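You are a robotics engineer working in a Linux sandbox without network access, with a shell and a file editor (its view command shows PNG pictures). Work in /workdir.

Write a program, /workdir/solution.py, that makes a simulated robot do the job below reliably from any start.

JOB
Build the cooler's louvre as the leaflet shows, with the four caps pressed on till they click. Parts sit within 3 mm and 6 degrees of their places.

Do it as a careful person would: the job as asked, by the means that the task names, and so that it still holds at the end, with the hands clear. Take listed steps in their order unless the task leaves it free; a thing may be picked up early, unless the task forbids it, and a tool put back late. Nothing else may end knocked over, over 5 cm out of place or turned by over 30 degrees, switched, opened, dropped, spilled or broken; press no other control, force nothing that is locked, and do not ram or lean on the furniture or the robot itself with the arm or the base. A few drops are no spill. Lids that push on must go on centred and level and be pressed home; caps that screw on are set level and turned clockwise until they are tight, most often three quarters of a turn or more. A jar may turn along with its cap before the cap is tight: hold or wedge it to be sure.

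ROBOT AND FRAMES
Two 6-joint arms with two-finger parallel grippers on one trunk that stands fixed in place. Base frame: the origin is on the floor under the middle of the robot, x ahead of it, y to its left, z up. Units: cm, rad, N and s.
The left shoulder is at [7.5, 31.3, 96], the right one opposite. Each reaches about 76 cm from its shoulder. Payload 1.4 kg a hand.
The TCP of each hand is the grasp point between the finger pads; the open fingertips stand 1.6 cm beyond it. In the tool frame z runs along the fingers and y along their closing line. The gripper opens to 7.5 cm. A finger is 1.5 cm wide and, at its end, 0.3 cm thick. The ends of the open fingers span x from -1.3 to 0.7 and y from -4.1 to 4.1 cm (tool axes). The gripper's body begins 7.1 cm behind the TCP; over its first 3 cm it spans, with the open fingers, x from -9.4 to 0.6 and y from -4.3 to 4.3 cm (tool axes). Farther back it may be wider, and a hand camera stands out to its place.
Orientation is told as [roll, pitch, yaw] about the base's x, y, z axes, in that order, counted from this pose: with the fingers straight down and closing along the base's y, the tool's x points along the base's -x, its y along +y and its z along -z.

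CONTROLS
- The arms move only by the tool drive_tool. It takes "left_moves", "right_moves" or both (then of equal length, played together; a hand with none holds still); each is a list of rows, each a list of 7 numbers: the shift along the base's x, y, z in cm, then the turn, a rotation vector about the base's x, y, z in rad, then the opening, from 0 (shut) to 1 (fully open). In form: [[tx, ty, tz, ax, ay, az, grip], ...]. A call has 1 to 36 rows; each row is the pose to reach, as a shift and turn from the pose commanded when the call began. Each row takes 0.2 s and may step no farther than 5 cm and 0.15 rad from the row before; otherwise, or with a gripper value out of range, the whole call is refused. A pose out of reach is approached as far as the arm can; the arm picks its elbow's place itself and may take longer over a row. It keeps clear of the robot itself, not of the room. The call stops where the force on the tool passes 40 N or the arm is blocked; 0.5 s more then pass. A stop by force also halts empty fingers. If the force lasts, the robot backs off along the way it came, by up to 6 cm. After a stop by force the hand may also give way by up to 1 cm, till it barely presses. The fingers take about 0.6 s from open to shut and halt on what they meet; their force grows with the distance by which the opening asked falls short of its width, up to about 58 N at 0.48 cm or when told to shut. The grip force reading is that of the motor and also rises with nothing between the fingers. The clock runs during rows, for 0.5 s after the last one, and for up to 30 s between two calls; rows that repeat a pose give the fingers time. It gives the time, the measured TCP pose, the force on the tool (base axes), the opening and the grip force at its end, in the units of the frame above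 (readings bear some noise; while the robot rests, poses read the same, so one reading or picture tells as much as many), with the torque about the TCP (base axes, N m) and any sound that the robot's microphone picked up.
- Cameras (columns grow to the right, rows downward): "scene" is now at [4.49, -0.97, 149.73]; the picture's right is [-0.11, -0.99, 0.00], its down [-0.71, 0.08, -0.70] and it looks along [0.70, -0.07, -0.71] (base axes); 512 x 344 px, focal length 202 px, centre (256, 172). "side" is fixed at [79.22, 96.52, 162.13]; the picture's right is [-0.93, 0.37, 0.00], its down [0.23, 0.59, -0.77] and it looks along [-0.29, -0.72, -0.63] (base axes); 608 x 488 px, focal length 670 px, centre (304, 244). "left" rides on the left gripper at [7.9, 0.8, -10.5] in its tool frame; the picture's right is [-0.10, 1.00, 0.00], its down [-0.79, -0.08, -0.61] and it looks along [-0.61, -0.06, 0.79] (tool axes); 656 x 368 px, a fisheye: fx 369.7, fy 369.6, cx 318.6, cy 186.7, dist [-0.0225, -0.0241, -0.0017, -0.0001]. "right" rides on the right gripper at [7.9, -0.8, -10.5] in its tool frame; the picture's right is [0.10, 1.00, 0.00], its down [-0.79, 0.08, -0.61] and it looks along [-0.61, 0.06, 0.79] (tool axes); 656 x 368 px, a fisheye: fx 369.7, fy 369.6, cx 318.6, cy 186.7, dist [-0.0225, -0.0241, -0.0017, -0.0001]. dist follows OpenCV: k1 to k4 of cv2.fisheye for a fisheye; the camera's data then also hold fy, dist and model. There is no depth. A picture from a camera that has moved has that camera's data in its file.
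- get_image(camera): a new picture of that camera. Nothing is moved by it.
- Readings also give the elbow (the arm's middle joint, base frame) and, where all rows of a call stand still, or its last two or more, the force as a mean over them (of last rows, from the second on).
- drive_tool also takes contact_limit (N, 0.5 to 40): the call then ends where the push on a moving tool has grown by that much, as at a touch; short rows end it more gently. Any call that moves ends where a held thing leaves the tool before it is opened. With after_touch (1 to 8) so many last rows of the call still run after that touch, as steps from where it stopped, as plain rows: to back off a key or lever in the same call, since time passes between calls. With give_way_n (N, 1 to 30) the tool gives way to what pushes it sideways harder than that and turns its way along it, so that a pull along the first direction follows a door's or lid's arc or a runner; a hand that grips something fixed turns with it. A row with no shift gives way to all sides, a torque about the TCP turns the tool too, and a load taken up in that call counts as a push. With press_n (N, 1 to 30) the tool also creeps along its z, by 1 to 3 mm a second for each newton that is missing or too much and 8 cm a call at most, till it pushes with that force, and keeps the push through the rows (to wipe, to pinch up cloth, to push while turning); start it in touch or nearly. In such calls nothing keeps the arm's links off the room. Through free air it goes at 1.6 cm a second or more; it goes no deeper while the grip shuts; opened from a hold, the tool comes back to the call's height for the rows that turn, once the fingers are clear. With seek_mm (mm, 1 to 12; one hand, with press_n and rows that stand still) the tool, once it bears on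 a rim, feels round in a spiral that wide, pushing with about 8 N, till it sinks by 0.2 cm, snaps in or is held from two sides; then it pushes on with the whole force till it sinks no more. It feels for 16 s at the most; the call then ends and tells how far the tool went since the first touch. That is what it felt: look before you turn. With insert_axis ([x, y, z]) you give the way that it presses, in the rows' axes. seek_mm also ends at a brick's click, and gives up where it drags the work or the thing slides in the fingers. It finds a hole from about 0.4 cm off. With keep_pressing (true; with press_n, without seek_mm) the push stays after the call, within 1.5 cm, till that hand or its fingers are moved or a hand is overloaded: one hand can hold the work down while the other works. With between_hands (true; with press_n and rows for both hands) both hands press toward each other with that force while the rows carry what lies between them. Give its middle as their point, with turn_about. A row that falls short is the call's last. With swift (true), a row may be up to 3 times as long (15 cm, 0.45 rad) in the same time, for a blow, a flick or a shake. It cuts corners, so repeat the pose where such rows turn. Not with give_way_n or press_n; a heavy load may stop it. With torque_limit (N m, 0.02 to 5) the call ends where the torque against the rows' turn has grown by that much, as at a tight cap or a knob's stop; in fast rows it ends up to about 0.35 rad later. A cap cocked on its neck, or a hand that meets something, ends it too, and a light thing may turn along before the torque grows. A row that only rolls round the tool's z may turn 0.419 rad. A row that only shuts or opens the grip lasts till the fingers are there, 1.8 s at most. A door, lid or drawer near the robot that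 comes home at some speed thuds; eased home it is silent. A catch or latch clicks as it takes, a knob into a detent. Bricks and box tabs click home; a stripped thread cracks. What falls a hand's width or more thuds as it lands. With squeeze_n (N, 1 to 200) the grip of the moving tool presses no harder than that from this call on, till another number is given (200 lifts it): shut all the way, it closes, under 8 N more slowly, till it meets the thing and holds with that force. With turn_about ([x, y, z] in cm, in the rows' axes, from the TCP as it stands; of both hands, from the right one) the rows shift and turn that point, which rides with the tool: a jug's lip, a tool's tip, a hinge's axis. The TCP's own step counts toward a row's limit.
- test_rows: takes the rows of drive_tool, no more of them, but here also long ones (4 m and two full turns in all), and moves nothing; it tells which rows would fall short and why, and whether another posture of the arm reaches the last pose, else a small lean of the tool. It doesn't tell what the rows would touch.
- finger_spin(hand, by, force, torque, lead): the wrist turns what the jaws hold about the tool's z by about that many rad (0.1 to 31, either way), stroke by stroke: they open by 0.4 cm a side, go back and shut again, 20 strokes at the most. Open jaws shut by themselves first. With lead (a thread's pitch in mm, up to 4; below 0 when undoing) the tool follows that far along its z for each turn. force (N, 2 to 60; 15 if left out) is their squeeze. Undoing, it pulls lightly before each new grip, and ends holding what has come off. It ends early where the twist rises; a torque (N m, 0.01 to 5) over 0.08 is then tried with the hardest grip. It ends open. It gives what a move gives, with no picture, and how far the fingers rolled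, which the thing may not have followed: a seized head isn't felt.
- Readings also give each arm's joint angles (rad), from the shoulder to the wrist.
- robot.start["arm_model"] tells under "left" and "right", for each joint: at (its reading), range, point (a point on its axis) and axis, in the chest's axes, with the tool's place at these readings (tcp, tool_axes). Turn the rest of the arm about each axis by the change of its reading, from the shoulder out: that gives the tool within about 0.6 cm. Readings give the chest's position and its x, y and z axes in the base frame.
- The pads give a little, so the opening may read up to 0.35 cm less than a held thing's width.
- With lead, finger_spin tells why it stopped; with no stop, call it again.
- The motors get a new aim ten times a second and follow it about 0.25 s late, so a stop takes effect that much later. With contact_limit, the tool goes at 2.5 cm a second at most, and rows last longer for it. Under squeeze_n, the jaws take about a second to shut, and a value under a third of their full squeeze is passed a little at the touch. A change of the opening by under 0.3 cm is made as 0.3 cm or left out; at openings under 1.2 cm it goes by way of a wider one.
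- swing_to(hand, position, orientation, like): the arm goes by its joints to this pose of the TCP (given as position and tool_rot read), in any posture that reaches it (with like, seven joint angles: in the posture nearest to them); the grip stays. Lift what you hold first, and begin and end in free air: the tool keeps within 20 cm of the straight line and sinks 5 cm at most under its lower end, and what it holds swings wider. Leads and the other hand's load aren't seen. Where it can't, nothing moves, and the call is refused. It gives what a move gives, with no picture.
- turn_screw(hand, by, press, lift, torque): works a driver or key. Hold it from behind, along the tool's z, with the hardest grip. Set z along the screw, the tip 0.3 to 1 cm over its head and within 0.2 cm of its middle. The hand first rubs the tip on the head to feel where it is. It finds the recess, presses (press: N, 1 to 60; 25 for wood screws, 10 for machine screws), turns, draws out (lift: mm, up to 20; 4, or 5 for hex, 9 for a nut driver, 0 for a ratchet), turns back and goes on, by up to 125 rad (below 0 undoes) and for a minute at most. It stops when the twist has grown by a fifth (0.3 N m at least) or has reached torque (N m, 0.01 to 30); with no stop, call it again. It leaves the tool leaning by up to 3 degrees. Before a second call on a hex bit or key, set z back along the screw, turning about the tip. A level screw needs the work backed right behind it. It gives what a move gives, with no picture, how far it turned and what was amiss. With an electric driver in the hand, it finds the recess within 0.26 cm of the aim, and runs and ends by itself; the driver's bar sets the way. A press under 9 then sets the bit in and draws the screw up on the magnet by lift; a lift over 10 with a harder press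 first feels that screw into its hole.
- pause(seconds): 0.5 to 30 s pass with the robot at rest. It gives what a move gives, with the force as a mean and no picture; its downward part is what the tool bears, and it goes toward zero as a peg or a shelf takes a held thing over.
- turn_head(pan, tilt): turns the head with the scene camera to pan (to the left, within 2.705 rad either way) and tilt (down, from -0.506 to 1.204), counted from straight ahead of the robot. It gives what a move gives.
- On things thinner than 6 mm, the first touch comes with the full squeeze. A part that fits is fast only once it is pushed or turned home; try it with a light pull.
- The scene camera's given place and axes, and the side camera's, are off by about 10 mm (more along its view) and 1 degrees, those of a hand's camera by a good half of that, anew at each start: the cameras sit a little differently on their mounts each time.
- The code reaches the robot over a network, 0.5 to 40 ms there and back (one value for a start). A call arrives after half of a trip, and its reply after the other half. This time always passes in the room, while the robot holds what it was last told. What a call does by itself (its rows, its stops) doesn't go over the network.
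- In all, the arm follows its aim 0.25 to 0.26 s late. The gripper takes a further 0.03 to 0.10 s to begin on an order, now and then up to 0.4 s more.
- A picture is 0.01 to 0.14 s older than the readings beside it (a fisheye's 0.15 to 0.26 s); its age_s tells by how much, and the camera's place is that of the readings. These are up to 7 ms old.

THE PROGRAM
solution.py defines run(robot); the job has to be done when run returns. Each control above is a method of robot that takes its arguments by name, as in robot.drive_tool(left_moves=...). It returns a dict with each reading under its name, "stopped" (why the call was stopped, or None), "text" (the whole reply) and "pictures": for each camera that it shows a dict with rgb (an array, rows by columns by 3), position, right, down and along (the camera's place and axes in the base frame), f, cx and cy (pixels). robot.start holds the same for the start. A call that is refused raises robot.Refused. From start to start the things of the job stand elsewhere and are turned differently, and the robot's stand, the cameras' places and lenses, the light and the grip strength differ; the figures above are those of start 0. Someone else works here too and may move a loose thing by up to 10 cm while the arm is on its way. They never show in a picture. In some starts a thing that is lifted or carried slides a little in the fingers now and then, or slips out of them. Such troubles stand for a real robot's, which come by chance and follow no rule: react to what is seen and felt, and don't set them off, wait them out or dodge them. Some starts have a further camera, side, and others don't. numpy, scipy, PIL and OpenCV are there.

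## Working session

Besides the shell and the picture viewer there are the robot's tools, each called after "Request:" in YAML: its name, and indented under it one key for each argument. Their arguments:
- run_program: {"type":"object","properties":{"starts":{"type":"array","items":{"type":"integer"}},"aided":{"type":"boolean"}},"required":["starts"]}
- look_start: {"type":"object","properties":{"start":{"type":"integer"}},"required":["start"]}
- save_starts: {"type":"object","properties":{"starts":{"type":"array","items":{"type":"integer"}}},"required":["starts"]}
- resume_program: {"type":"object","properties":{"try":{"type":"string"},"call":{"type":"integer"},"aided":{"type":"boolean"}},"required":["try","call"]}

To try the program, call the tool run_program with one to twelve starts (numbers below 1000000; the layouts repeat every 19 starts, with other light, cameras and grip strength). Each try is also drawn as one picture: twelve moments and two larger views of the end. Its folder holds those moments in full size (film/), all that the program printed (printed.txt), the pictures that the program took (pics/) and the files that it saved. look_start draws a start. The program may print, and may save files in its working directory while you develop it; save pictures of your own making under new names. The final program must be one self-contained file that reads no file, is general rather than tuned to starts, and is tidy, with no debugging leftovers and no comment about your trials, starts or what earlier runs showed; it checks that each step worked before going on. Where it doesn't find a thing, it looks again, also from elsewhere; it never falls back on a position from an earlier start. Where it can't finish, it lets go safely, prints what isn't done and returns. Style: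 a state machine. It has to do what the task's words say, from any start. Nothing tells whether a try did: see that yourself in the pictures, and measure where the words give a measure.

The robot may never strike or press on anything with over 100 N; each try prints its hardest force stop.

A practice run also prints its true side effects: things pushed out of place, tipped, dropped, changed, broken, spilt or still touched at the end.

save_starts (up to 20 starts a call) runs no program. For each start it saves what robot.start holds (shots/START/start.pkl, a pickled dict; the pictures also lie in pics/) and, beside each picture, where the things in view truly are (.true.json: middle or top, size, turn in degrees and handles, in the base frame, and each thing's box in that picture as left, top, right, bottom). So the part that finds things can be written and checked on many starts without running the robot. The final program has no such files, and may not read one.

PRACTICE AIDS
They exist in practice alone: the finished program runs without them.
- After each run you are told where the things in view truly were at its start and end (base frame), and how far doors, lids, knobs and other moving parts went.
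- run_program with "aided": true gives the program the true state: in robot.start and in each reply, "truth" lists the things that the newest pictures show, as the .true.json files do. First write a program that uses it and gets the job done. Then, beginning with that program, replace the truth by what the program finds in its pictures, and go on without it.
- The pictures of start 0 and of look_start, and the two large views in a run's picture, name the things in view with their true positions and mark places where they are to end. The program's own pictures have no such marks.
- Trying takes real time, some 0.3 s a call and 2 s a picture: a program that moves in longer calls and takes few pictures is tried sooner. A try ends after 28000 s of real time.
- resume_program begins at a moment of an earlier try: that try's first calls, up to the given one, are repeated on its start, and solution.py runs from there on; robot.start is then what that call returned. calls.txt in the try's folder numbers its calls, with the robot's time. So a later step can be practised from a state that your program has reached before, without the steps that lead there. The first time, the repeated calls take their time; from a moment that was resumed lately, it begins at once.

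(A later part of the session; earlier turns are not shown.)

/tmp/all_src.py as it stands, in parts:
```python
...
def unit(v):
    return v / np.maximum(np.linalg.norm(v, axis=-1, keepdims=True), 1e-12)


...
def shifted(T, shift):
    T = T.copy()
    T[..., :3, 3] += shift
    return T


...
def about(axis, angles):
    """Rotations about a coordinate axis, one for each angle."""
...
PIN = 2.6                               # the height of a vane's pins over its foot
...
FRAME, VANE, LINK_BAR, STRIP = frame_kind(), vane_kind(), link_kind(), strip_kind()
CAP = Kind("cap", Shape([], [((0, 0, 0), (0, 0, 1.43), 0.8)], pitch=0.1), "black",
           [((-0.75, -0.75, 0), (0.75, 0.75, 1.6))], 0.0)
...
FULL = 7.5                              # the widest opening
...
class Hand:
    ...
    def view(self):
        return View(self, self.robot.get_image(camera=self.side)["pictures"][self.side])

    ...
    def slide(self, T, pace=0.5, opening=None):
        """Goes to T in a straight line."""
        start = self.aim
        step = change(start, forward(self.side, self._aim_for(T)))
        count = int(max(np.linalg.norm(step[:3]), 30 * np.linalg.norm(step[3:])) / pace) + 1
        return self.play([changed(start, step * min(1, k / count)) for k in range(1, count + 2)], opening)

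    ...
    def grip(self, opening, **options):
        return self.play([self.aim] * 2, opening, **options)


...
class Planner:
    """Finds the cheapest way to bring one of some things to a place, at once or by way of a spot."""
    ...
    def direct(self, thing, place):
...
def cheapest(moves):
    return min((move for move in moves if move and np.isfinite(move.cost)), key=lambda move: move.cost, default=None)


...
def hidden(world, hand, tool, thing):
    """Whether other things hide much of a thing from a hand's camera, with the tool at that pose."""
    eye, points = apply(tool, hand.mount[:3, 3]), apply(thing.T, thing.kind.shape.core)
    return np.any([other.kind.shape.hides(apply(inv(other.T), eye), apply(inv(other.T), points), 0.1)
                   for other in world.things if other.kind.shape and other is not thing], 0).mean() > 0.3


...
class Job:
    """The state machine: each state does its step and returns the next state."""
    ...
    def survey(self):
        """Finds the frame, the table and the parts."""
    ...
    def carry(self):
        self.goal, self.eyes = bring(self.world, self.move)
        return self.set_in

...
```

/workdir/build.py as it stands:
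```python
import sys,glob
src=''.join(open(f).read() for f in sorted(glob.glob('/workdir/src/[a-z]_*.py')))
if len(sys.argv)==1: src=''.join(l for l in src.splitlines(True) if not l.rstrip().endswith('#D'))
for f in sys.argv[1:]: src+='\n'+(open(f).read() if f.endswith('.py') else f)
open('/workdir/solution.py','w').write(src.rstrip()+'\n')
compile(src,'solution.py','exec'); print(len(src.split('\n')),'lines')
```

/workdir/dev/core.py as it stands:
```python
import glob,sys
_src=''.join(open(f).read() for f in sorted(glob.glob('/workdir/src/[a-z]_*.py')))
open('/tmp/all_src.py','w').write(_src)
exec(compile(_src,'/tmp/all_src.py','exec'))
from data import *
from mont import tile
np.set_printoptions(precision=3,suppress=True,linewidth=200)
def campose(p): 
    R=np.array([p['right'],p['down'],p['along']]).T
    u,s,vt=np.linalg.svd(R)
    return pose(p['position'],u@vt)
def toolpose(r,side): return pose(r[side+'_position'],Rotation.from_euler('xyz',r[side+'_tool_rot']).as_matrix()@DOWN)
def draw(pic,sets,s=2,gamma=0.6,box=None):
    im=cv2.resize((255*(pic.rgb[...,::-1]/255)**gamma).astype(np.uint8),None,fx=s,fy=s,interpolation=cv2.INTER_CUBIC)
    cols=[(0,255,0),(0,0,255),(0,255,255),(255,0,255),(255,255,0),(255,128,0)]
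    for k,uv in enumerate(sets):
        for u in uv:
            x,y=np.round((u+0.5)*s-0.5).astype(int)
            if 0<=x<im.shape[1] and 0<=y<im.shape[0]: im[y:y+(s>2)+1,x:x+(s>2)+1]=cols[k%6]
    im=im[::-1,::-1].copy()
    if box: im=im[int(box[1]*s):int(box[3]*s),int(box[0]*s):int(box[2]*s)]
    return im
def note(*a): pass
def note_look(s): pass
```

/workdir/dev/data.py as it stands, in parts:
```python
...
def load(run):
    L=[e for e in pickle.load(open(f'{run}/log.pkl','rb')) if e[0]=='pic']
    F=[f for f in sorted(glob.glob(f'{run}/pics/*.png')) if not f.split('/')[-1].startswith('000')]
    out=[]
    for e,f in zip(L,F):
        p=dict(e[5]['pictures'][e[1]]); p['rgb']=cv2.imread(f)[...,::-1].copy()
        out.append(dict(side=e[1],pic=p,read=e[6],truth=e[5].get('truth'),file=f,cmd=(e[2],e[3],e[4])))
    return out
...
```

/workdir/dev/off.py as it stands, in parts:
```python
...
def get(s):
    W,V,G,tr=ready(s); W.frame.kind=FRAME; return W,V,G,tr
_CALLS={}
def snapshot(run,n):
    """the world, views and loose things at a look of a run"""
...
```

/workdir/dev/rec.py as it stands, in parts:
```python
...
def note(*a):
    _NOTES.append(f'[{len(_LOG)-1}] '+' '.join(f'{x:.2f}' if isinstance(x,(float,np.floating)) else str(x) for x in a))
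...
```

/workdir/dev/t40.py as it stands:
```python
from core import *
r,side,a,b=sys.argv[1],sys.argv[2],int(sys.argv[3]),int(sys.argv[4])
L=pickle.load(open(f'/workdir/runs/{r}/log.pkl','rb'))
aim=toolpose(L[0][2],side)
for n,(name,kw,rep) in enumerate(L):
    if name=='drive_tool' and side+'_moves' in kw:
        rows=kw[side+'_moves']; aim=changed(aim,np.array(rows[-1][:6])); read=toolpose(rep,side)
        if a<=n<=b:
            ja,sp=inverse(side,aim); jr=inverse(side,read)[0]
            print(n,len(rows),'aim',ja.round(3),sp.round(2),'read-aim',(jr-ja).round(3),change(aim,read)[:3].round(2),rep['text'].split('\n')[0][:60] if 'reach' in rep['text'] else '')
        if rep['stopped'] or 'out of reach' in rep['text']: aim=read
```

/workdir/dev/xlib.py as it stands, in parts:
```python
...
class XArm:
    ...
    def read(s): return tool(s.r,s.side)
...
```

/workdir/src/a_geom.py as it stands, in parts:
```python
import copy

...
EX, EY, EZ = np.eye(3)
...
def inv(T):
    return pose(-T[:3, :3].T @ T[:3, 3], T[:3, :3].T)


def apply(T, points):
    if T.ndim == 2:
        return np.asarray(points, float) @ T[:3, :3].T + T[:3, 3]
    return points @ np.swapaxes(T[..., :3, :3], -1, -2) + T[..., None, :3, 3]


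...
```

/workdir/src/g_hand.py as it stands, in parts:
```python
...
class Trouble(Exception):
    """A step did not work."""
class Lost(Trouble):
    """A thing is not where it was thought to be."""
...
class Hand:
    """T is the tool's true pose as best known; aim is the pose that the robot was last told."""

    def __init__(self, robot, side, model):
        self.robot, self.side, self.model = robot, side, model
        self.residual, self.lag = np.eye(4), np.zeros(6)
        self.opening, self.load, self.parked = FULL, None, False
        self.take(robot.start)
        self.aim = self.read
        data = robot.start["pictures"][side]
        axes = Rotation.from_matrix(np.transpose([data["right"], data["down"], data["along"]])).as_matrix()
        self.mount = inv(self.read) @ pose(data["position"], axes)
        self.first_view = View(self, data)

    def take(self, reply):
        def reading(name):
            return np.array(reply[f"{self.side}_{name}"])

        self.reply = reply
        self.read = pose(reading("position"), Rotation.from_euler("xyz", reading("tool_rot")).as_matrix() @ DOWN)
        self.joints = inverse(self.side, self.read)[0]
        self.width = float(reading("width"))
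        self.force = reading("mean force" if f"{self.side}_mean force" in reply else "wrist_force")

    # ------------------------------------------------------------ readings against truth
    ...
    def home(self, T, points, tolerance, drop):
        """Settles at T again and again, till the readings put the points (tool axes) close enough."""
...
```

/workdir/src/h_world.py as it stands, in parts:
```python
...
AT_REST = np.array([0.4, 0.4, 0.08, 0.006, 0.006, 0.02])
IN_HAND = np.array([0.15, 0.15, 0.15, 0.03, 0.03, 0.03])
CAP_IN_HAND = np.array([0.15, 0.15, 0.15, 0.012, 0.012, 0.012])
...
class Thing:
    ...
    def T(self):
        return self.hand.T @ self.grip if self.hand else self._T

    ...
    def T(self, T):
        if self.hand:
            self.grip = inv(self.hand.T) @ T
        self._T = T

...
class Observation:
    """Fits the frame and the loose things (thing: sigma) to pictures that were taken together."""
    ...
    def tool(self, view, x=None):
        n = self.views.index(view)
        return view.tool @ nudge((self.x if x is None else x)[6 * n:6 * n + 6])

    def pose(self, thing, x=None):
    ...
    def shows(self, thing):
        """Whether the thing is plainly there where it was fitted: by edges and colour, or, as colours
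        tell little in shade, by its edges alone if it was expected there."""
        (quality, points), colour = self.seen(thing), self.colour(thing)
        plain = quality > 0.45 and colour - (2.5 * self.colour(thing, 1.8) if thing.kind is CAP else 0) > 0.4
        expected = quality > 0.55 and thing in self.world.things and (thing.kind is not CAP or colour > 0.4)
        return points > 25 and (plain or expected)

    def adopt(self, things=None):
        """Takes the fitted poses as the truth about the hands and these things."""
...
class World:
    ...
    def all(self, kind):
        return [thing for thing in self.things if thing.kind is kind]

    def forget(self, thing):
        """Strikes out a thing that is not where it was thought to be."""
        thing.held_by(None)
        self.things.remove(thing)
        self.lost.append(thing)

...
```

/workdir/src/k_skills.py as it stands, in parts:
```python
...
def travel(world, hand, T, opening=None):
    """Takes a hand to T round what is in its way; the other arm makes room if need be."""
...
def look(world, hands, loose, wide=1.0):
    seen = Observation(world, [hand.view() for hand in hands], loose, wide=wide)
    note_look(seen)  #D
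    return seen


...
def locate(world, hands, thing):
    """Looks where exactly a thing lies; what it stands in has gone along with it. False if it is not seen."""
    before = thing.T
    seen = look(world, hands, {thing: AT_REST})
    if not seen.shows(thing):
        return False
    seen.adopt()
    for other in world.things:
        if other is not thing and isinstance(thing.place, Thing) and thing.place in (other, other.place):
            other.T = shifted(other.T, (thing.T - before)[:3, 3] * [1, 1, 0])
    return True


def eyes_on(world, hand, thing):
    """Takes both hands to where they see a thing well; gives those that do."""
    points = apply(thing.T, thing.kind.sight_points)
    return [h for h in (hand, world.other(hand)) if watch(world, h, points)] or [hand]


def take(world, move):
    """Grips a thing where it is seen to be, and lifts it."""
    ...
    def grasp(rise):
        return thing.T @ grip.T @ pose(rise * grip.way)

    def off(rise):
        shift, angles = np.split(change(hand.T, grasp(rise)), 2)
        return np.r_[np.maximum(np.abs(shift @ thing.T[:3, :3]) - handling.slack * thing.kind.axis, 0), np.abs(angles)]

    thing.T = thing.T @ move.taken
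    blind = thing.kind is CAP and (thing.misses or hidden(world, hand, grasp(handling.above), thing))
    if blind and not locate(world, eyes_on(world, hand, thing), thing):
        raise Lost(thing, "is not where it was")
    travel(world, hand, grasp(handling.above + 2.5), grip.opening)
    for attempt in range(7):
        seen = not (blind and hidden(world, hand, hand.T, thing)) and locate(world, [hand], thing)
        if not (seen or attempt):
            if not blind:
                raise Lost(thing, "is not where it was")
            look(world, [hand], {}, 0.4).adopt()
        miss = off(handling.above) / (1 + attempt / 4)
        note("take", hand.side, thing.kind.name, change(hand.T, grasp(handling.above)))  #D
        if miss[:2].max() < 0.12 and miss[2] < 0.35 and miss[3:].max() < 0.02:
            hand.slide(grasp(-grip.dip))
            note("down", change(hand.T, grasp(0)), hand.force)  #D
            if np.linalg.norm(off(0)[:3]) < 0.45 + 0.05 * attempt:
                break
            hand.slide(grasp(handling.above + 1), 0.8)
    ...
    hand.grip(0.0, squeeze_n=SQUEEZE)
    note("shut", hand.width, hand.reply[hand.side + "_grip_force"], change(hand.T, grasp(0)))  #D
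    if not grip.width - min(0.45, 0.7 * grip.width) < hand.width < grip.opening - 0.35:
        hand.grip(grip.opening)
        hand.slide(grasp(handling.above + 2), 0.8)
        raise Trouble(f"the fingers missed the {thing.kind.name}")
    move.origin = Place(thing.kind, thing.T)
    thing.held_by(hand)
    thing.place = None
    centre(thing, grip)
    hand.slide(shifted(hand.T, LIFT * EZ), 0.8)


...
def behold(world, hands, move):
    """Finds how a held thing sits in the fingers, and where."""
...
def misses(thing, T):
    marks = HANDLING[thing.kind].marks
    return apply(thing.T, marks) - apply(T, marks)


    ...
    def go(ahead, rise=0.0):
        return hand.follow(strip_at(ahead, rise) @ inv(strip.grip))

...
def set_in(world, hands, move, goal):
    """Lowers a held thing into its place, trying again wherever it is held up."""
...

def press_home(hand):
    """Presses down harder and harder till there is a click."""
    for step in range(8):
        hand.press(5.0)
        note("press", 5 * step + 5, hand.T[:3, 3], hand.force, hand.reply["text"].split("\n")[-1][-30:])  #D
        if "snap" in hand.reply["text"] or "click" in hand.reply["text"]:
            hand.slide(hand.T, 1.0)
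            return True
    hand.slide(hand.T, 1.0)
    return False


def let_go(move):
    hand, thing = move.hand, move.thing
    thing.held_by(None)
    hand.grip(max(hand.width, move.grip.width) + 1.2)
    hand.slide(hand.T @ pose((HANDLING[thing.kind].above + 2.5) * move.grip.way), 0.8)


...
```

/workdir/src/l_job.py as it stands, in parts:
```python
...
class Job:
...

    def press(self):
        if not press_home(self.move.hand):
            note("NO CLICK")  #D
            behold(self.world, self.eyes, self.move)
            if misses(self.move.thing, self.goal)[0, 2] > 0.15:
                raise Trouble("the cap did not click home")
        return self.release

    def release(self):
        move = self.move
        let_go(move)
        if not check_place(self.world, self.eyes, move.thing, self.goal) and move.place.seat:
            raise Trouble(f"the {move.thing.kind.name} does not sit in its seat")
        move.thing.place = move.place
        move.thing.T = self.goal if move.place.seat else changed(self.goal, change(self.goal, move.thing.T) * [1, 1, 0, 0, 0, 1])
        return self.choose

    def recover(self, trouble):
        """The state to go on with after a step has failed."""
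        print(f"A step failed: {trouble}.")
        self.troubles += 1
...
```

View /workdir/runs/025_start110/look0437.jpg

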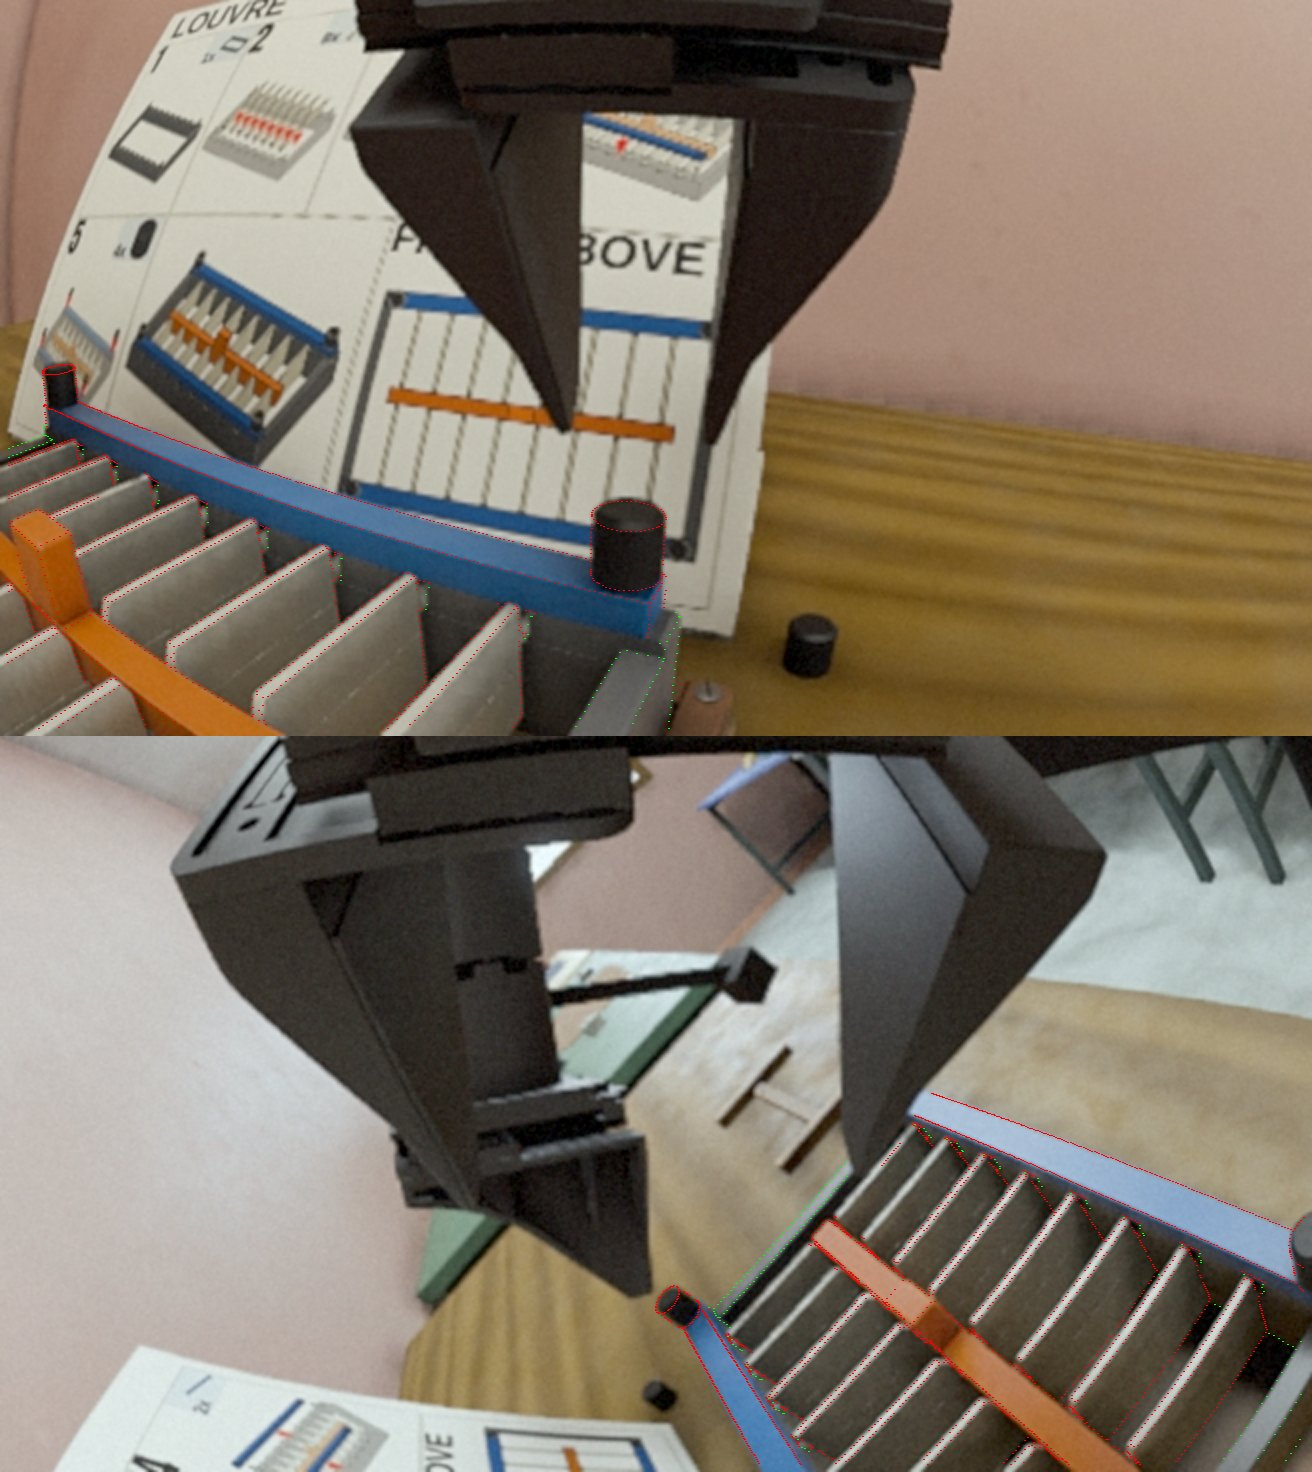

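```bash
cd /workdir/dev; cat > sounds.py <<'E'
import pickle,sys,glob,re
for d in sorted(sum((glob.glob(f'/workdir/runs/{a}*') for a in sys.argv[1:]),[])):
    try: L=pickle.load(open(d+'/log.pkl','rb'))
    except Exception: continue
    print(d.split('/')[-1],*[f"{k}:{m}" if m!='snap' else m for k,(n,kw,r) in enumerate(L) for m in re.findall(r'heard: (.*)',r.get('text',''))])
E
python3 sounds.py 016 022 023 024 025; python3 - <<'E'
import pickle
L=pickle.load(open('/workdir/runs/025_start110/log.pkl','rb'))
print({k:v for k,v in L[433][2].items() if 'left' not in k and k!='text'})
E
python3 t40.py 025_start110 right 424 435;python3 t40.py 025_start110 right 455 465
```

```text
016_start57 snap snap snap snap
016_start60
016_start65 snap snap snap snap
016_start66
016_start71 snap snap snap snap
016_start72 snap snap snap snap
016_start73 snap snap snap snap
022_start100
022_start101 snap snap snap snap
022_start102 snap snap snap
022_start95 snap snap snap snap
022_start96 snap snap snap snap
022_start97 snap snap snap snap
022_start99 snap snap snap snap
023_start105
023_start106 snap snap snap snap
023_start108 snap snap snap snap
023_start112 snap snap snap
023_start113 snap snap snap snap
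023_start119 snap snap snap
023_start121 snap snap snap snap
023_start98 snap snap snap snap
024_start103 snap snap snap snap
024_start104 snap snap snap snap
024_start114 snap snap snap snap
024_start115 snap snap snap snap
024_start124 snap snap snap snap
024_start131 snap snap snap snap
024_start138 snap snap snap snap
025_start107 snap snap snap snap
025_start109 snap snap snap snap
025_start110 snap snap snap 433:pop snap
025_start111
025_start116 snap snap snap snap
025_start117 snap snap snap snap
025_start140
025_start89
{'stopped': None, 'time_s': 890.3, 'right_position': [63.01, -13.44, 82.37], 'right_tool_rot': [-0.026, -0.717, 0.138], 'right_wrist_force': [-1.6, -1.0, 3.6], 'right_torque': [-0.01, -0.02, 0.04], 'right_width': 1.48, 'right_grip_force': 26.4, 'right_joint angles': [0.312, 0.937, 0.0, 1.206, 0.293, 1.712, 0.133], 'right_elbow': [28.09, -22.79, 111.59], "right joints allow a turn about the tool's z of": [1.92, -2.269], 'chest position': [-0.01, -0.01, 96.0], 'chest axes': [[1.0, 0.0, 0.0001], [0.0, 1.0, 0.0], [-0.0001, 0.0, 1.0]], 'heard': 'pop', 'pictures': {}}
424 5 aim [ 0.31   0.937  0.944  0.576 -0.135 -0.139] 5.64 read-aim [-0.003 -0.014 -0.001  0.005  0.003 -0.005] [ 0.13 -0.04  0.78] 
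427 5 aim [ 0.31   0.972  0.967  0.616 -0.131 -0.139] 5.91 read-aim [-0.001 -0.038 -0.022 -0.04  -0.002 -0.002] [2.02 0.56 3.3 ] 
428 5 aim [ 0.31   1.008  0.989  0.656 -0.127 -0.139] 6.18 read-aim [-0.001 -0.07  -0.038 -0.089 -0.006  0.001] [4.17 1.2  5.96] 
429 5 aim [ 0.31   1.044  1.011  0.695 -0.123 -0.139] 6.46 read-aim [-0.002 -0.103 -0.059 -0.13  -0.008  0.003] [6.48 1.84 8.5 ] 
430 5 aim [ 0.31   1.079  1.034  0.734 -0.119 -0.139] 6.74 read-aim [-0.    -0.133 -0.074 -0.178 -0.017  0.   ] [ 8.9   2.54 10.57] 
431 5 aim [ 0.31   1.115  1.056  0.773 -0.115 -0.14 ] 7.03 read-aim [-0.002 -0.165 -0.092 -0.215 -0.017  0.003] [11.31  3.18 12.41] 
432 5 aim [ 0.31   1.15   1.078  0.811 -0.111 -0.14 ] 7.31 read-aim [-0.    -0.192 -0.105 -0.26  -0.02   0.002] [13.7   4.02 13.63] 
433 21 aim [ 0.314  0.968  0.973  0.549 -0.138 -0.132] 5.98 read-aim [-0.002 -0.031 -0.007 -0.015 -0.002 -0.   ] [0.99 0.18 2.21] 
434 2 aim [ 0.314  0.968  0.973  0.549 -0.138 -0.132] 5.98 read-aim [-0.004 -0.029 -0.012 -0.014 -0.001  0.001] [1.08 0.09 2.2 ] 
435 9 aim [ 0.315  0.892  0.891  0.66  -0.146 -0.126] 5.03 read-aim [-0.002  0.008  0.002 -0.003 -0.002 -0.001] [-0.02 -0.14 -0.45] 
455 5 aim [ 0.428  0.423  1.886  0.064 -0.165 -0.158] 21.28 read-aim [-0.001 -0.006 -0.006  0.01   0.003 -0.002] [0.1  0.04 0.33] 
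458 5 aim [ 0.428  0.45   1.906  0.109 -0.161 -0.158] 21.7 read-aim [-0.001 -0.024 -0.017 -0.049 -0.001 -0.002] [1.86 0.8  2.14] 
459 5 aim [ 0.428  0.477  1.926  0.154 -0.156 -0.158] 22.12 read-aim [ 0.    -0.049 -0.029 -0.108 -0.005 -0.001] [3.85 1.67 4.11] 
460 5 aim [ 0.428  0.504  1.946  0.199 -0.151 -0.158] 22.55 read-aim [-0.001 -0.073 -0.05  -0.148 -0.009  0.   ] [5.95 2.5  5.86] 
461 5 aim [ 0.428  0.531  1.966  0.244 -0.146 -0.158] 22.97 read-aim [ 0.    -0.099 -0.064 -0.197 -0.013  0.001] [8.06 3.45 7.37] 
462 5 aim [ 0.428  0.557  1.985  0.288 -0.142 -0.158] 23.4 read-aim [ 0.    -0.114 -0.077 -0.248 -0.015 -0.   ] [10.11  4.35  8.19] 
463 15 aim [ 0.431  0.45   1.913  0.033 -0.162 -0.154] 21.84 read-aim [-0.002 -0.016 -0.003 -0.021 -0.001 -0.004] [0.72 0.25 1.05] 
464 2 aim [ 0.431  0.45   1.913  0.033 -0.162 -0.154] 21.84 read-aim [-0.003 -0.017 -0.002 -0.024 -0.001 -0.005] [0.76 0.21 1.08] 
465 8 aim [ 0.431  0.328  1.86   0.17  -0.167 -0.155] 20.74 read-aim [-0.001  0.004  0.007 -0.008  0.001 -0.001] [-0.12 -0.06 -0.31] 
```

```bash
cd /workdir/dev; python3 - <<'E'
import cv2,numpy as np
a=[cv2.imread(f'/workdir/runs/025_start111/look{n:04d}.jpg')[380:,300:1000] for n in (125,202)]
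cv2.imwrite('/tmp/m.png',np.hstack(a))
E
cat ../src/c_view.py | sed -n '1,105p'; sed -n '1,150p' ../src/d_fit.py
```

```text
# ---------------------------------------------------------------- pictures

GAMMA = 1.6                             # a blurred edge is steepest at its true place in brightness to this power


def ramp(value, zero, one):
    return np.clip((value - zero) / (one - zero), 0, 1)


class Picture:
    """One fisheye picture of a hand camera; points are in the camera's axes."""

    def __init__(self, data):
        self.rgb = np.asarray(data["rgb"])
        self.focal = np.float32([data["f"], data["fy"]])
        self.centre = np.float32([data["cx"], data["cy"]])
        self.dist = [float(k) for k in data["dist"]]
        self.size = np.array(self.rgb.shape[1::-1])
        self.tone = np.log(cv2.GaussianBlur(np.float32(self.rgb), (0, 0), 0.7) + 25)
        self.light = cv2.GaussianBlur(np.float32(self.rgb) ** GAMMA, (0, 0), 0.7)
        self._responses, self._likeness = {}, {}

    def _bend(self, angle):
        k, t = self.dist, angle * angle
        return 1 + t * (k[0] + t * (k[1] + t * (k[2] + t * k[3])))

    def project(self, points):
        radius = np.sqrt(points[..., 0] ** 2 + points[..., 1] ** 2 + 1e-12)
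        angle = np.arctan2(radius, points[..., 2])
        scale = angle * self._bend(np.minimum(angle, 1.3)) / radius
        return points[..., :2] * scale[..., None] * self.focal + self.centre

    def rays(self, pixels):
        flat = (np.asarray(pixels, float) - self.centre) / self.focal
        bent = np.maximum(np.linalg.norm(flat, axis=-1), 1e-9)
        angle = bent
        for _ in range(6):
            angle = bent / self._bend(angle)
        return np.concatenate([flat * (np.sin(angle) / bent)[..., None], np.cos(angle)[..., None]], -1)

    def inside(self, pixels, border=3):
        within = (pixels > border) & (pixels < np.float32(self.size - 1 - border))
        return within[..., 0] & within[..., 1]

    @staticmethod
    def sample(image, pixels):
        shape = pixels.shape[:-1]
        flat = pixels.reshape(len(pixels), -1, 2).astype(np.float32)
        values = cv2.remap(image, flat[..., 0], flat[..., 1], cv2.INTER_LINEAR, borderMode=cv2.BORDER_REPLICATE)
        return values.reshape(shape + image.shape[2:])

    def response(self, blur=0):
        """For eight directions, how much each pixel looks like an edge across that direction."""
        if blur not in self._responses:
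            if blur:
                layers = [cv2.GaussianBlur(cv2.dilate(np.float32(m), np.ones((3, 3))), (0, 0), blur) for m in self.response()]
            else:
                gx, gy = (cv2.Sobel(self.tone, cv2.CV_32F, *order, scale=0.125) for order in ((1, 0), (0, 1)))
                xx, xy, yy = ((a * b).mean(2) for a, b in ((gx, gx), (gx, gy), (gy, gy)))
                floor = 0.012 ** 2 + 3 * np.median(xx + yy)
                across = (np.cos(a) ** 2 * xx + np.sin(2 * a) * xy + np.sin(a) ** 2 * yy
                          for a in np.arange(8) * np.pi / 8)
                layers = [np.maximum(3 * part - 2 * (xx + yy), 0) / (xx + yy + floor) for part in across]
            self._responses[blur] = np.array(layers, np.float16)
        return self._responses[blur]

    def likeness(self, colour):
        """From 0 to 1, how well each pixel has that colour, judged against the table's wood."""
        if not self._likeness:
            red, green, blue = np.moveaxis(self.tone, -1, 0)
            warm = red - blue
            near = np.s_[:self.size[1] * 2 // 3]
            wood = warm[near] > min(0.25, np.percentile(warm[near], 70))
            wood_warm, wood_red, wood_green = (np.median(m[near][wood]) for m in (warm, red, green))
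            plain = ramp(warm, 0.7 * wood_warm, 0.35 * wood_warm) * ramp(warm, -0.45, -0.3)
            blueness = ramp(warm, -0.2, -0.45)
            self._likeness = {
                "blue": blueness,
                "orange": ramp(warm - wood_warm, 0.15, 0.45) * ramp(red - wood_red, -0.25, 0.05),
                "white": plain * ramp(green - wood_green, 0.0, 0.35),
                "cream": ramp(warm, 1.1 * wood_warm, 0.6 * wood_warm) * ramp(green - wood_green, 0.0, 0.3),
                "grey": plain * ramp(green - wood_green, 0.65, 0.4),
                "black": plain * ramp(red - wood_red, -0.25, -0.55) * (1 - cv2.dilate(blueness, np.ones((5, 5)))),
                "wood": ramp(warm, 0.4 * wood_warm, 0.7 * wood_warm)}
        return self._likeness[colour].astype(np.float32)

    def find_edges(self, pixels, normals, reach):
        """Along each normal, the offset in pixels of the likeliest edge, and a weight from 0 to 1."""
        steps = span(reach + 1.0, 0.5)
        lines = pixels[:, None] + steps[:, None] * normals[:, None]
        along = (normals[:, ::-1] * [1, -1])[:, None]
        profile = sum(self.sample(self.light, lines + k * along) for k in (-1.2, 0, 1.2)) / 3
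        mean = profile.mean(1, keepdims=True) + 1
        profile = profile / (GAMMA * mean * (1 + 25 / mean ** (1 / GAMMA)))
        slope = np.sqrt(((profile[:, 2:] - profile[:, :-2]) ** 2).mean(2))
        before, middle, after = slope[:, :-2], slope[:, 1:-1], slope[:, 2:]
        steps = steps[2:-2]
        strength = middle ** 2 / (middle ** 2 + 0.025 ** 2) * ((middle >= before) & (middle >= after))
        best = np.argmax(strength * np.sqrt(middle) * np.exp(-1.5 * (steps / reach) ** 2), 1)
        pick = np.arange(len(best)), best
        curve = np.minimum(before[pick] - 2 * middle[pick] + after[pick], -1e-9)
        fine = np.clip(0.25 * (before[pick] - after[pick]) / curve, -0.25, 0.25)
        return steps[best] + fine, strength[pick]


# ---------------------------------------------------------------- fitting models to pictures

def direction(normals):
    """Which of eight directions in the picture each normal has."""
    return np.round(np.arctan2(normals[:, 1], normals[:, 0]) * 8 / np.pi).astype(int) % 8


class Sight:
    """A shape at a pose in a picture's camera axes; one that is not used only hides the others."""

    def __init__(self, picture, shape, T, used=True, margin=-0.015, colour=None, weight=1.0):
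        self.picture, self.shape, self.T = picture, shape, T
        self.used, self.margin, self.colour, self.weight = used, margin, colour, weight

    def hides(self, points, margin=None):
        back = inv(self.T)
        return self.shape.hides(back[:3, 3], apply(back, points), self.margin if margin is None else margin)

    def in_view(self, points, sights):
        """Which of the points (shape's axes) lie in the picture, with no other shape before them."""
        seen = apply(self.T, points)
        free = (seen[:, 2] > 1) & self.picture.inside(self.picture.project(seen))
        for other in sights:
            if other.picture is self.picture and other is not self and free.any():
                free[free] = ~other.hides(seen[free])
        return free

    def outline(self, sights, most=700):
        """The visible edge points (shape's axes) and their normals in the picture."""
        picture, most = self.picture, int(most * self.weight)
        points, tangents = self.shape.edges(inv(self.T)[:3, 3])
        seen = apply(self.T, points)
        pixels = picture.project(seen)
        way = picture.project(apply(self.T, points + 0.05 * tangents)) - pixels
        size = 0.05 * picture.focal[0] / np.linalg.norm(seen, axis=1)
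        index = np.nonzero((seen[:, 2] > 1) & picture.inside(pixels) & (np.linalg.norm(way, axis=1) > 0.15 * size))[0]
        index = index[::max(1, len(index) // (4 * most))]
        if len(index):
            index = index[~self.hides(seen[index], -0.015)]
        index = index[self.in_view(points[index], sights)]
        normals = unit(way[index, ::-1] * [1, -1])
        if len(index) > 1:
            i, j = cKDTree(pixels[index]).query_pairs(3.0, output_type="ndarray").T
            apart = np.abs(((pixels[index[i]] - pixels[index[j]]) * normals[i]).sum(1))
            twin = (np.abs((normals[i] * normals[j]).sum(1)) > 0.85) & (apart > 0.8) & (apart < 2.0)
            single = ~np.isin(np.arange(len(index)), np.r_[i[twin], j[twin]])
            if single.mean() > 0.3:
                index, normals = index[single], normals[single]
        keep = np.unique(np.linspace(0, len(index) - 1, min(most, len(index))).astype(int))
        return points[index[keep]], normals[keep]

    def pixels(self, points):
        return self.picture.project(apply(self.T, points))

    def ends_score(self, sights, axis, shifts):
        """How well a long shape's ends lie on the picture, for each shift along its axis."""
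        points, normals = self.outline(sights)
        along = points @ axis
        way = unit(self.pixels(points + 0.05 * axis) - self.pixels(points))
        ends = (np.abs((way * normals).sum(1)) > 0.4) & (np.abs(along) > 0.7 * (self.shape.corners @ axis).max())
        if not ends.any():
            return np.zeros(len(shifts))
        moved, outward = points[ends] + shifts[:, None, None] * axis, 0.25 * np.sign(along[ends, None]) * axis
        u, v = np.moveaxis(np.clip(self.pixels(moved) + 0.5, 0, self.picture.size - 1).astype(int), -1, 0)
        inner, outer = (self.picture.sample(self.picture.likeness(self.colour), self.pixels(moved - s * outward)) for s in SIDES)
        return (self.picture.response(0.8)[direction(normals[ends]), v, u] + 0.7 * (inner - outer)).sum(1)


def search(scene, start, offsets, blur, most=120):
    """How well scene(start + offset) lies on its pictures, for each offset; shifts are taken as linear."""
    sights = scene(start)
    moved = [scene(start + 1e-3 * e) if offsets[:, k].any() else sights for k, e in enumerate(np.eye(len(start)))]
    batches = np.array_split(offsets.astype(np.float32), len(offsets) // 1000 + 1)

    def mean_on(n, points, layers, which, unseen):
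        """For each offset, the mean of a layer for each point at the pixel where that point shows."""
        picture, seen, means = sights[n].picture, apply(sights[n].T, points), []
        rates = np.array([(apply(m[n].T, points) - seen) / 1e-3 for m in moved], np.float32)
        for batch in batches:
            pixels = picture.project(seen.astype(np.float32) + np.tensordot(batch, rates, 1))
            u, v = np.moveaxis(np.clip(pixels + 0.5, 0, np.float32(picture.size - 1)).astype(np.int32), -1, 0)
            means.append(np.where(picture.inside(pixels, 1), layers[which, v, u], np.float32(unseen)).mean(1, np.float32))
        return np.concatenate(means)

    total, count = np.zeros(len(offsets)), 0
    for n, sight in enumerate(sights):
        points, normals = sight.outline(sights, most) if sight.used else ((), ())
        if len(points) < 4:
            continue
        score = mean_on(n, points, sight.picture.response(blur), direction(normals), 0.2)
        core = sight.shape.core[sight.in_view(sight.shape.core, sights)][:most] if sight.colour else ()
        if len(core):
            score += 0.4 * mean_on(n, core, sight.picture.likeness(sight.colour)[None], 0, 0.5)
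        total += len(points) * score
        count += len(points)
    return total / max(count, 1)


def home_in(scene, start, sigma, tries=4000):
    """The numbers, within a few sigma of start, at which the scene lies best on its pictures."""
    random = np.random.default_rng(0)
    x = start
    for scale, blur, count in ((1.2, 3.0, tries), (0.4, 1.5, tries // 3), (0.15, 0.8, tries // 5)):
        offsets = random.standard_normal((count, len(x))) * sigma * scale
        offsets[0] = 0
        strain = (((x + offsets - start) / np.maximum(sigma, 1e-6)) ** 2).sum(1)
        x = x + offsets[np.argmax(search(scene, x, offsets, blur) - 0.002 * strain)]
    return x


class Fit:
    """Adjusts the numbers x of scene(x) till its shapes lie on the edges of their pictures.

    Beforehand x is zero, give or take sigma. Afterwards `match` tells for each sight the share
    of its edge points that lie on an edge, and `count` how many there are."""

    def __init__(self, scene, sigma, start=None, reaches=(4, 3, 2, 2, 1.5)):
        sigma = np.asarray(sigma, float)
        x = np.zeros(len(sigma)) if start is None else np.array(start, float)
        outlines = None
        for stage, reach in enumerate(reaches):
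            sights = scene(x)
            if stage % 2 == 0:
                outlines = {n: s.outline(sights) for n, s in enumerate(sights) if s.used}
            moved = [scene(x + 1e-4 * e) for e in np.eye(len(x))]
            self.match, self.count = np.zeros(len(sights)), np.zeros(len(sights), int)
            rows, misses, weights = [np.zeros((0, len(x)))], [[]], [[]]
            for n, (points, normals) in outlines.items():
                if len(points) < 4:
                    continue
                pixels = sights[n].pixels(points)
                miss, weight = sights[n].picture.find_edges(pixels, normals, max(reach, 2.0))
                rates = [((m[n].pixels(points) - pixels) * normals).sum(1) / 1e-4 for m in moved]
                self.match[n], self.count[n] = np.mean(weight * (np.abs(miss) < 1.0)), len(points)
                rows.append(np.array(rates).T)
                misses.append(miss)
                alike = np.abs(normals @ normals.T) > 0.92
                weights.append(weight * sights[n].weight ** 2 / (1 + alike.sum(1) / 20))
            rows, misses, weights = np.vstack(rows), np.hstack(misses), np.hstack(weights)
            step = np.zeros(len(x))
            for _ in range(5):
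                trust = weights / (1 + ((misses - rows @ step) / (0.35 * reach)) ** 2) ** 2 / 0.4 ** 2
                self.information = rows.T @ (trust[:, None] * rows) + np.diag(sigma ** -2.0)
                step = np.linalg.solve(self.information, rows.T @ (trust * misses) - x / sigma ** 2)
            x = x + step
        self.x, self.sights = x, scene(x)
        self.covariance = np.linalg.inv(self.information)
        self.quality = self.match @ self.count / max(self.count.sum(), 1)
```

View /tmp/m.png

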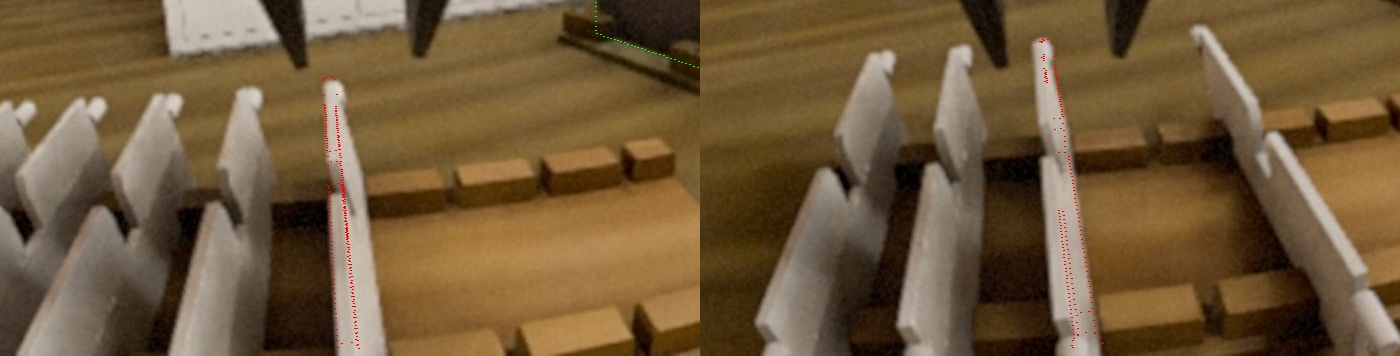

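```bash
cd /workdir/dev && cat > e1.py <<'E'
from sub import *
# sounds
sub('src/g_hand.py','self.opening, self.load, self.parked = FULL, None, False','self.opening, self.load, self.parked, self.clicked = FULL, None, False, False')
sub('src/g_hand.py','''        self.force = reading("mean force" if f"{self.side}_mean force" in reply else "wrist_force")
''','''        self.force = reading("mean force" if f"{self.side}_mean force" in reply else "wrist_force")  #D
        for sound in re.findall("snap|click|pop", str(reply.get("heard"))):
            self.clicked = sound != "pop"
''')
sub('src/g_hand.py','''    """T is the tool's true pose as best known; aim is the pose that the robot was last told."""''',
'''    """T is the tool's true pose as best known; aim is the pose that the robot was last told;
    clicked: whether the last catch that was heard took, rather than let go."""''')
cut('src/k_skills.py','def press_home','def let_go','''def press_home(hand):
    """Presses down harder and harder till there is a click, then eases off the same way."""
    force = 0
    while force < 40 and not hand.clicked:
        force += 5
        hand.press(5)
        note("press", force, hand.T[:3, 3], hand.force, hand.reply.get("heard"))  #D
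    hand.press(min(4 - force, 0))
    note("eased", hand.T[:3, 3], hand.force, hand.reply.get("heard"))  #D


''')
sub('src/k_skills.py','''    thing.place = None
    centre''','''    thing.place, hand.clicked = None, False
    centre''')
cut('src/l_job.py','    def press(self)','        if not check_place','''    def press(self):
        """Presses a cap on till it clicks; without a click, only a look can tell that it is home."""
        hand = self.move.hand
        for attempt in range(2):
            press_home(hand)
            if hand.clicked:
                return self.release
        note("NO CLICK")  #D
        behold(self.world, self.eyes, self.move)
        hand.clicked = misses(self.move.thing, self.goal)[0, 2] < 0.15
        if not hand.clicked:
            raise Trouble("the cap did not click home")
        return self.release

    def release(self):
        move = self.move
        let_go(move)
        if move.place.seat and move.thing.kind is CAP and not move.hand.clicked:
            raise Trouble("the cap came loose again")
''')
# leaning vanes
sub('src/h_world.py','IN_HAND = np','LEANING = np.array([0.4, 0.4, 0.08, 0.006, 0.04, 0.02])\nIN_HAND = np')
cut('src/k_skills.py','    before = thing.T\n    seen = look','    for other in world.things:','''    before = thing.T
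    seen = look(world, hands, {thing: LEANING if thing.kind is VANE else AT_REST})
    if not seen.shows(thing):
        return False
    seen.adopt()
    if thing.kind is VANE:              # the fingers will set it upright
        thing.T = thing.T @ pose(PIN * EZ, about(1, np.arcsin(thing.T[2, 0]))) @ pose(-PIN * EZ)
''')
sub('src/k_skills.py','blind = thing.kind is CAP and (thing.misses or hidden(world, hand, grasp(handling.above), thing))','blind = thing.misses or thing.kind is CAP and hidden(world, hand, grasp(handling.above), thing)')
sub('src/k_skills.py','''            if not blind:
                raise Lost(thing, "is not where it was")
''','''            if not blind:
                raise Trouble(f"the {thing.kind.name} does not show under the hand")
''')
sub('src/k_skills.py','seen = not (blind and hidden(world, hand, hand.T, thing))','seen = not (blind and thing.kind is CAP and hidden(world, hand, hand.T, thing))')
E
python3 e1.py; head -22 ../src/a_geom.py; cat > t42.py <<'E'
from off import *
import re
for run in sys.argv[1:]:
    N=open(f'/workdir/runs/{run}/notes.txt').read(); out=[]
    for n in [int(x) for x in re.findall(r'\[(\d+)\] take \w+ vane',N)][:14]+[125,202]*run.endswith('111'):
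        W,V,loose=snapshot(run,n); t=list(loose)[0]; a=Observation(W,V,{t:AT_REST}); b=Observation(W,V,{t:LEANING})
        pa,pb=[apply(inv(o.tool(V[0]))@o.pose(t),PIN*EZ) for o in (a,b)]
        out.append(f"{a.seen(t)[0]:.2f}>{b.seen(t)[0]:.2f}/{b.x[10]:.2f}/{abs(pa-pb)[1]:.2f}")
    print(run,*out); import off; off._CALLS.clear()
E
sed -i 's/^import copy$/import copy\nimport re/' ../src/a_geom.py; ./par.sh t42.py "025_start111 025_start109" "022_start96 025_start89"
```

```text
import copy

import cv2
import numpy as np
from scipy import ndimage
from scipy.spatial import ConvexHull, cKDTree
from scipy.spatial.distance import cdist
from scipy.spatial.transform import Rotation

# ---------------------------------------------------------------- rigid poses

EX, EY, EZ = np.eye(3)
DOWN = np.diag([-1.0, 1.0, -1.0])      # the tool's axes at roll = pitch = yaw = 0
DEG = np.pi / 180


def unit(v):
    return v / np.maximum(np.linalg.norm(v, axis=-1, keepdims=True), 1e-12)


def turn(vector):
    return cv2.Rodrigues(np.array(vector, float))[0]
025_start111 0.96>0.96/-0.02/0.00 0.86>0.87/0.00/0.00 0.84>0.85/0.00/0.00 0.76>0.76/0.00/0.00 0.84>0.95/-0.04/0.02 0.78>0.77/0.00/0.00 0.80>0.97/-0.05/0.03 0.83>0.83/0.00/0.00 0.78>0.66/-0.05/0.04 0.46>0.62/-0.03/0.01 0.49>0.57/0.09/0.06 0.55>0.41/-0.01/0.28 0.58>0.61/-0.02/0.03 0.46>0.51/0.03/0.02 0.39>0.60/-0.02/0.02 0.43>0.53/0.09/0.13
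025_start109 0.83>0.91/-0.07/0.06 0.87>0.65/-0.02/0.00 0.84>0.95/-0.06/0.05 0.85>0.69/-0.06/0.03 0.86>0.91/-0.07/0.06 0.87>0.77/-0.10/0.10 0.87>0.91/-0.07/0.05 0.85>0.81/-0.09/0.12 0.85>0.90/-0.08/0.05 0.86>0.80/-0.10/0.08 0.86>0.70/0.00/0.02 0.82>0.74/-0.03/0.05 0.76>0.73/-0.03/0.05 0.86>0.89/-0.07/0.05
022_start96 0.73>0.91/-0.05/0.04 0.87>0.84/-0.11/0.08 0.71>0.88/-0.12/0.13 0.47>0.76/-0.12/0.17 0.88>0.87/0.00/0.00 0.82>0.81/-0.11/0.09 0.76>0.78/-0.10/0.09 0.75>0.86/-0.10/0.06 0.70>0.83/-0.11/0.08 0.74>0.80/-0.11/0.11 0.86>0.80/-0.11/0.10 0.82>0.71/-0.04/0.04 0.86>0.78/-0.00/0.00 0.81>0.63/-0.03/0.05
025_start89 0.83>0.83/0.01/0.00 0.85>0.85/0.00/0.00 0.88>0.93/-0.10/0.09 0.87>0.78/-0.00/0.01 0.83>0.95/-0.09/0.09 0.87>0.62/-0.04/0.03 0.87>0.93/-0.10/0.08 0.85>0.86/-0.00/0.00 0.80>0.81/0.01/0.00 0.83>0.62/-0.04/0.05 0.86>0.92/-0.08/0.07 0.89>0.66/-0.02/0.02 0.81>0.86/-0.08/0.06 0.85>0.71/-0.05/0.04
```

```bash
cd /workdir/dev && cat > e1.py <<'E'
from sub import *
sub('src/h_world.py','LEANING = np.array([0.4, 0.4, 0.08, 0.006, 0.04, 0.02])','ASKEW = np.array([0.5, 0.5, 0.08, 0.006, 0.04, 0.04])')
sub('src/k_skills.py','''    seen = look(world, hands, {thing: LEANING if thing.kind is VANE else AT_REST})
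    if not seen.shows(thing):
        return False
''','''    for sigma in (AT_REST, ASKEW):
        seen = look(world, hands, {thing: sigma})
        if seen.shows(thing):
            break
    else:
        return False
''')
E
python3 e1.py; cat > slips.py <<'E'
import random as _rnd
def _run(robot):
    J=Job(robot); J.survey(); W=J.world; R=_rnd.Random(_os.urandom(8)); n=0
    for k in range(14):
        kind=R.choice([VANE]*5+[LINK_BAR,STRIP,CAP]); things=W.all(kind)
        if not things: continue
        t=R.choice(things); m=cheapest(Planner(W,[]).direct(t,s) for s in J.seats if s.kind is kind)
        if not m or m.cost>6: continue
        J.move=m; place=t.place; note('MOVE',kind.name,m.hand.side,m.cost,'lean',m.grip.lean,t.T[:2,3]); print(kind.name[0],end='')
        try:
            take(W,m); travel(W,m.hand,shifted(m.hand.T,3*EZ+12*unit((m.place.T-t.T)[:3,3]*[1,1,0])))
            m.place=m.origin; J.carry(); J.set_in(); J.release(); t.place=place
        except Lost as e:
            print(' ',e,len(_LOG)-1,m.origin and m.origin.T[:2,3]); W.forget(t); n+=1
            t.T=m.origin.T if m.origin else t.T; W.things.append(t); m.hand.slide(shifted(m.hand.T,4*EZ),.8)
            for h in eyes_on(W,m.hand,t): h.view()
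            W.things.remove(t)
            if n>1: return
        except Trouble as e:
            print(' ',e); return
E
cd ..; python3 build.py dev/rec.py dev/slips.py
```

```text
2356 lines
```

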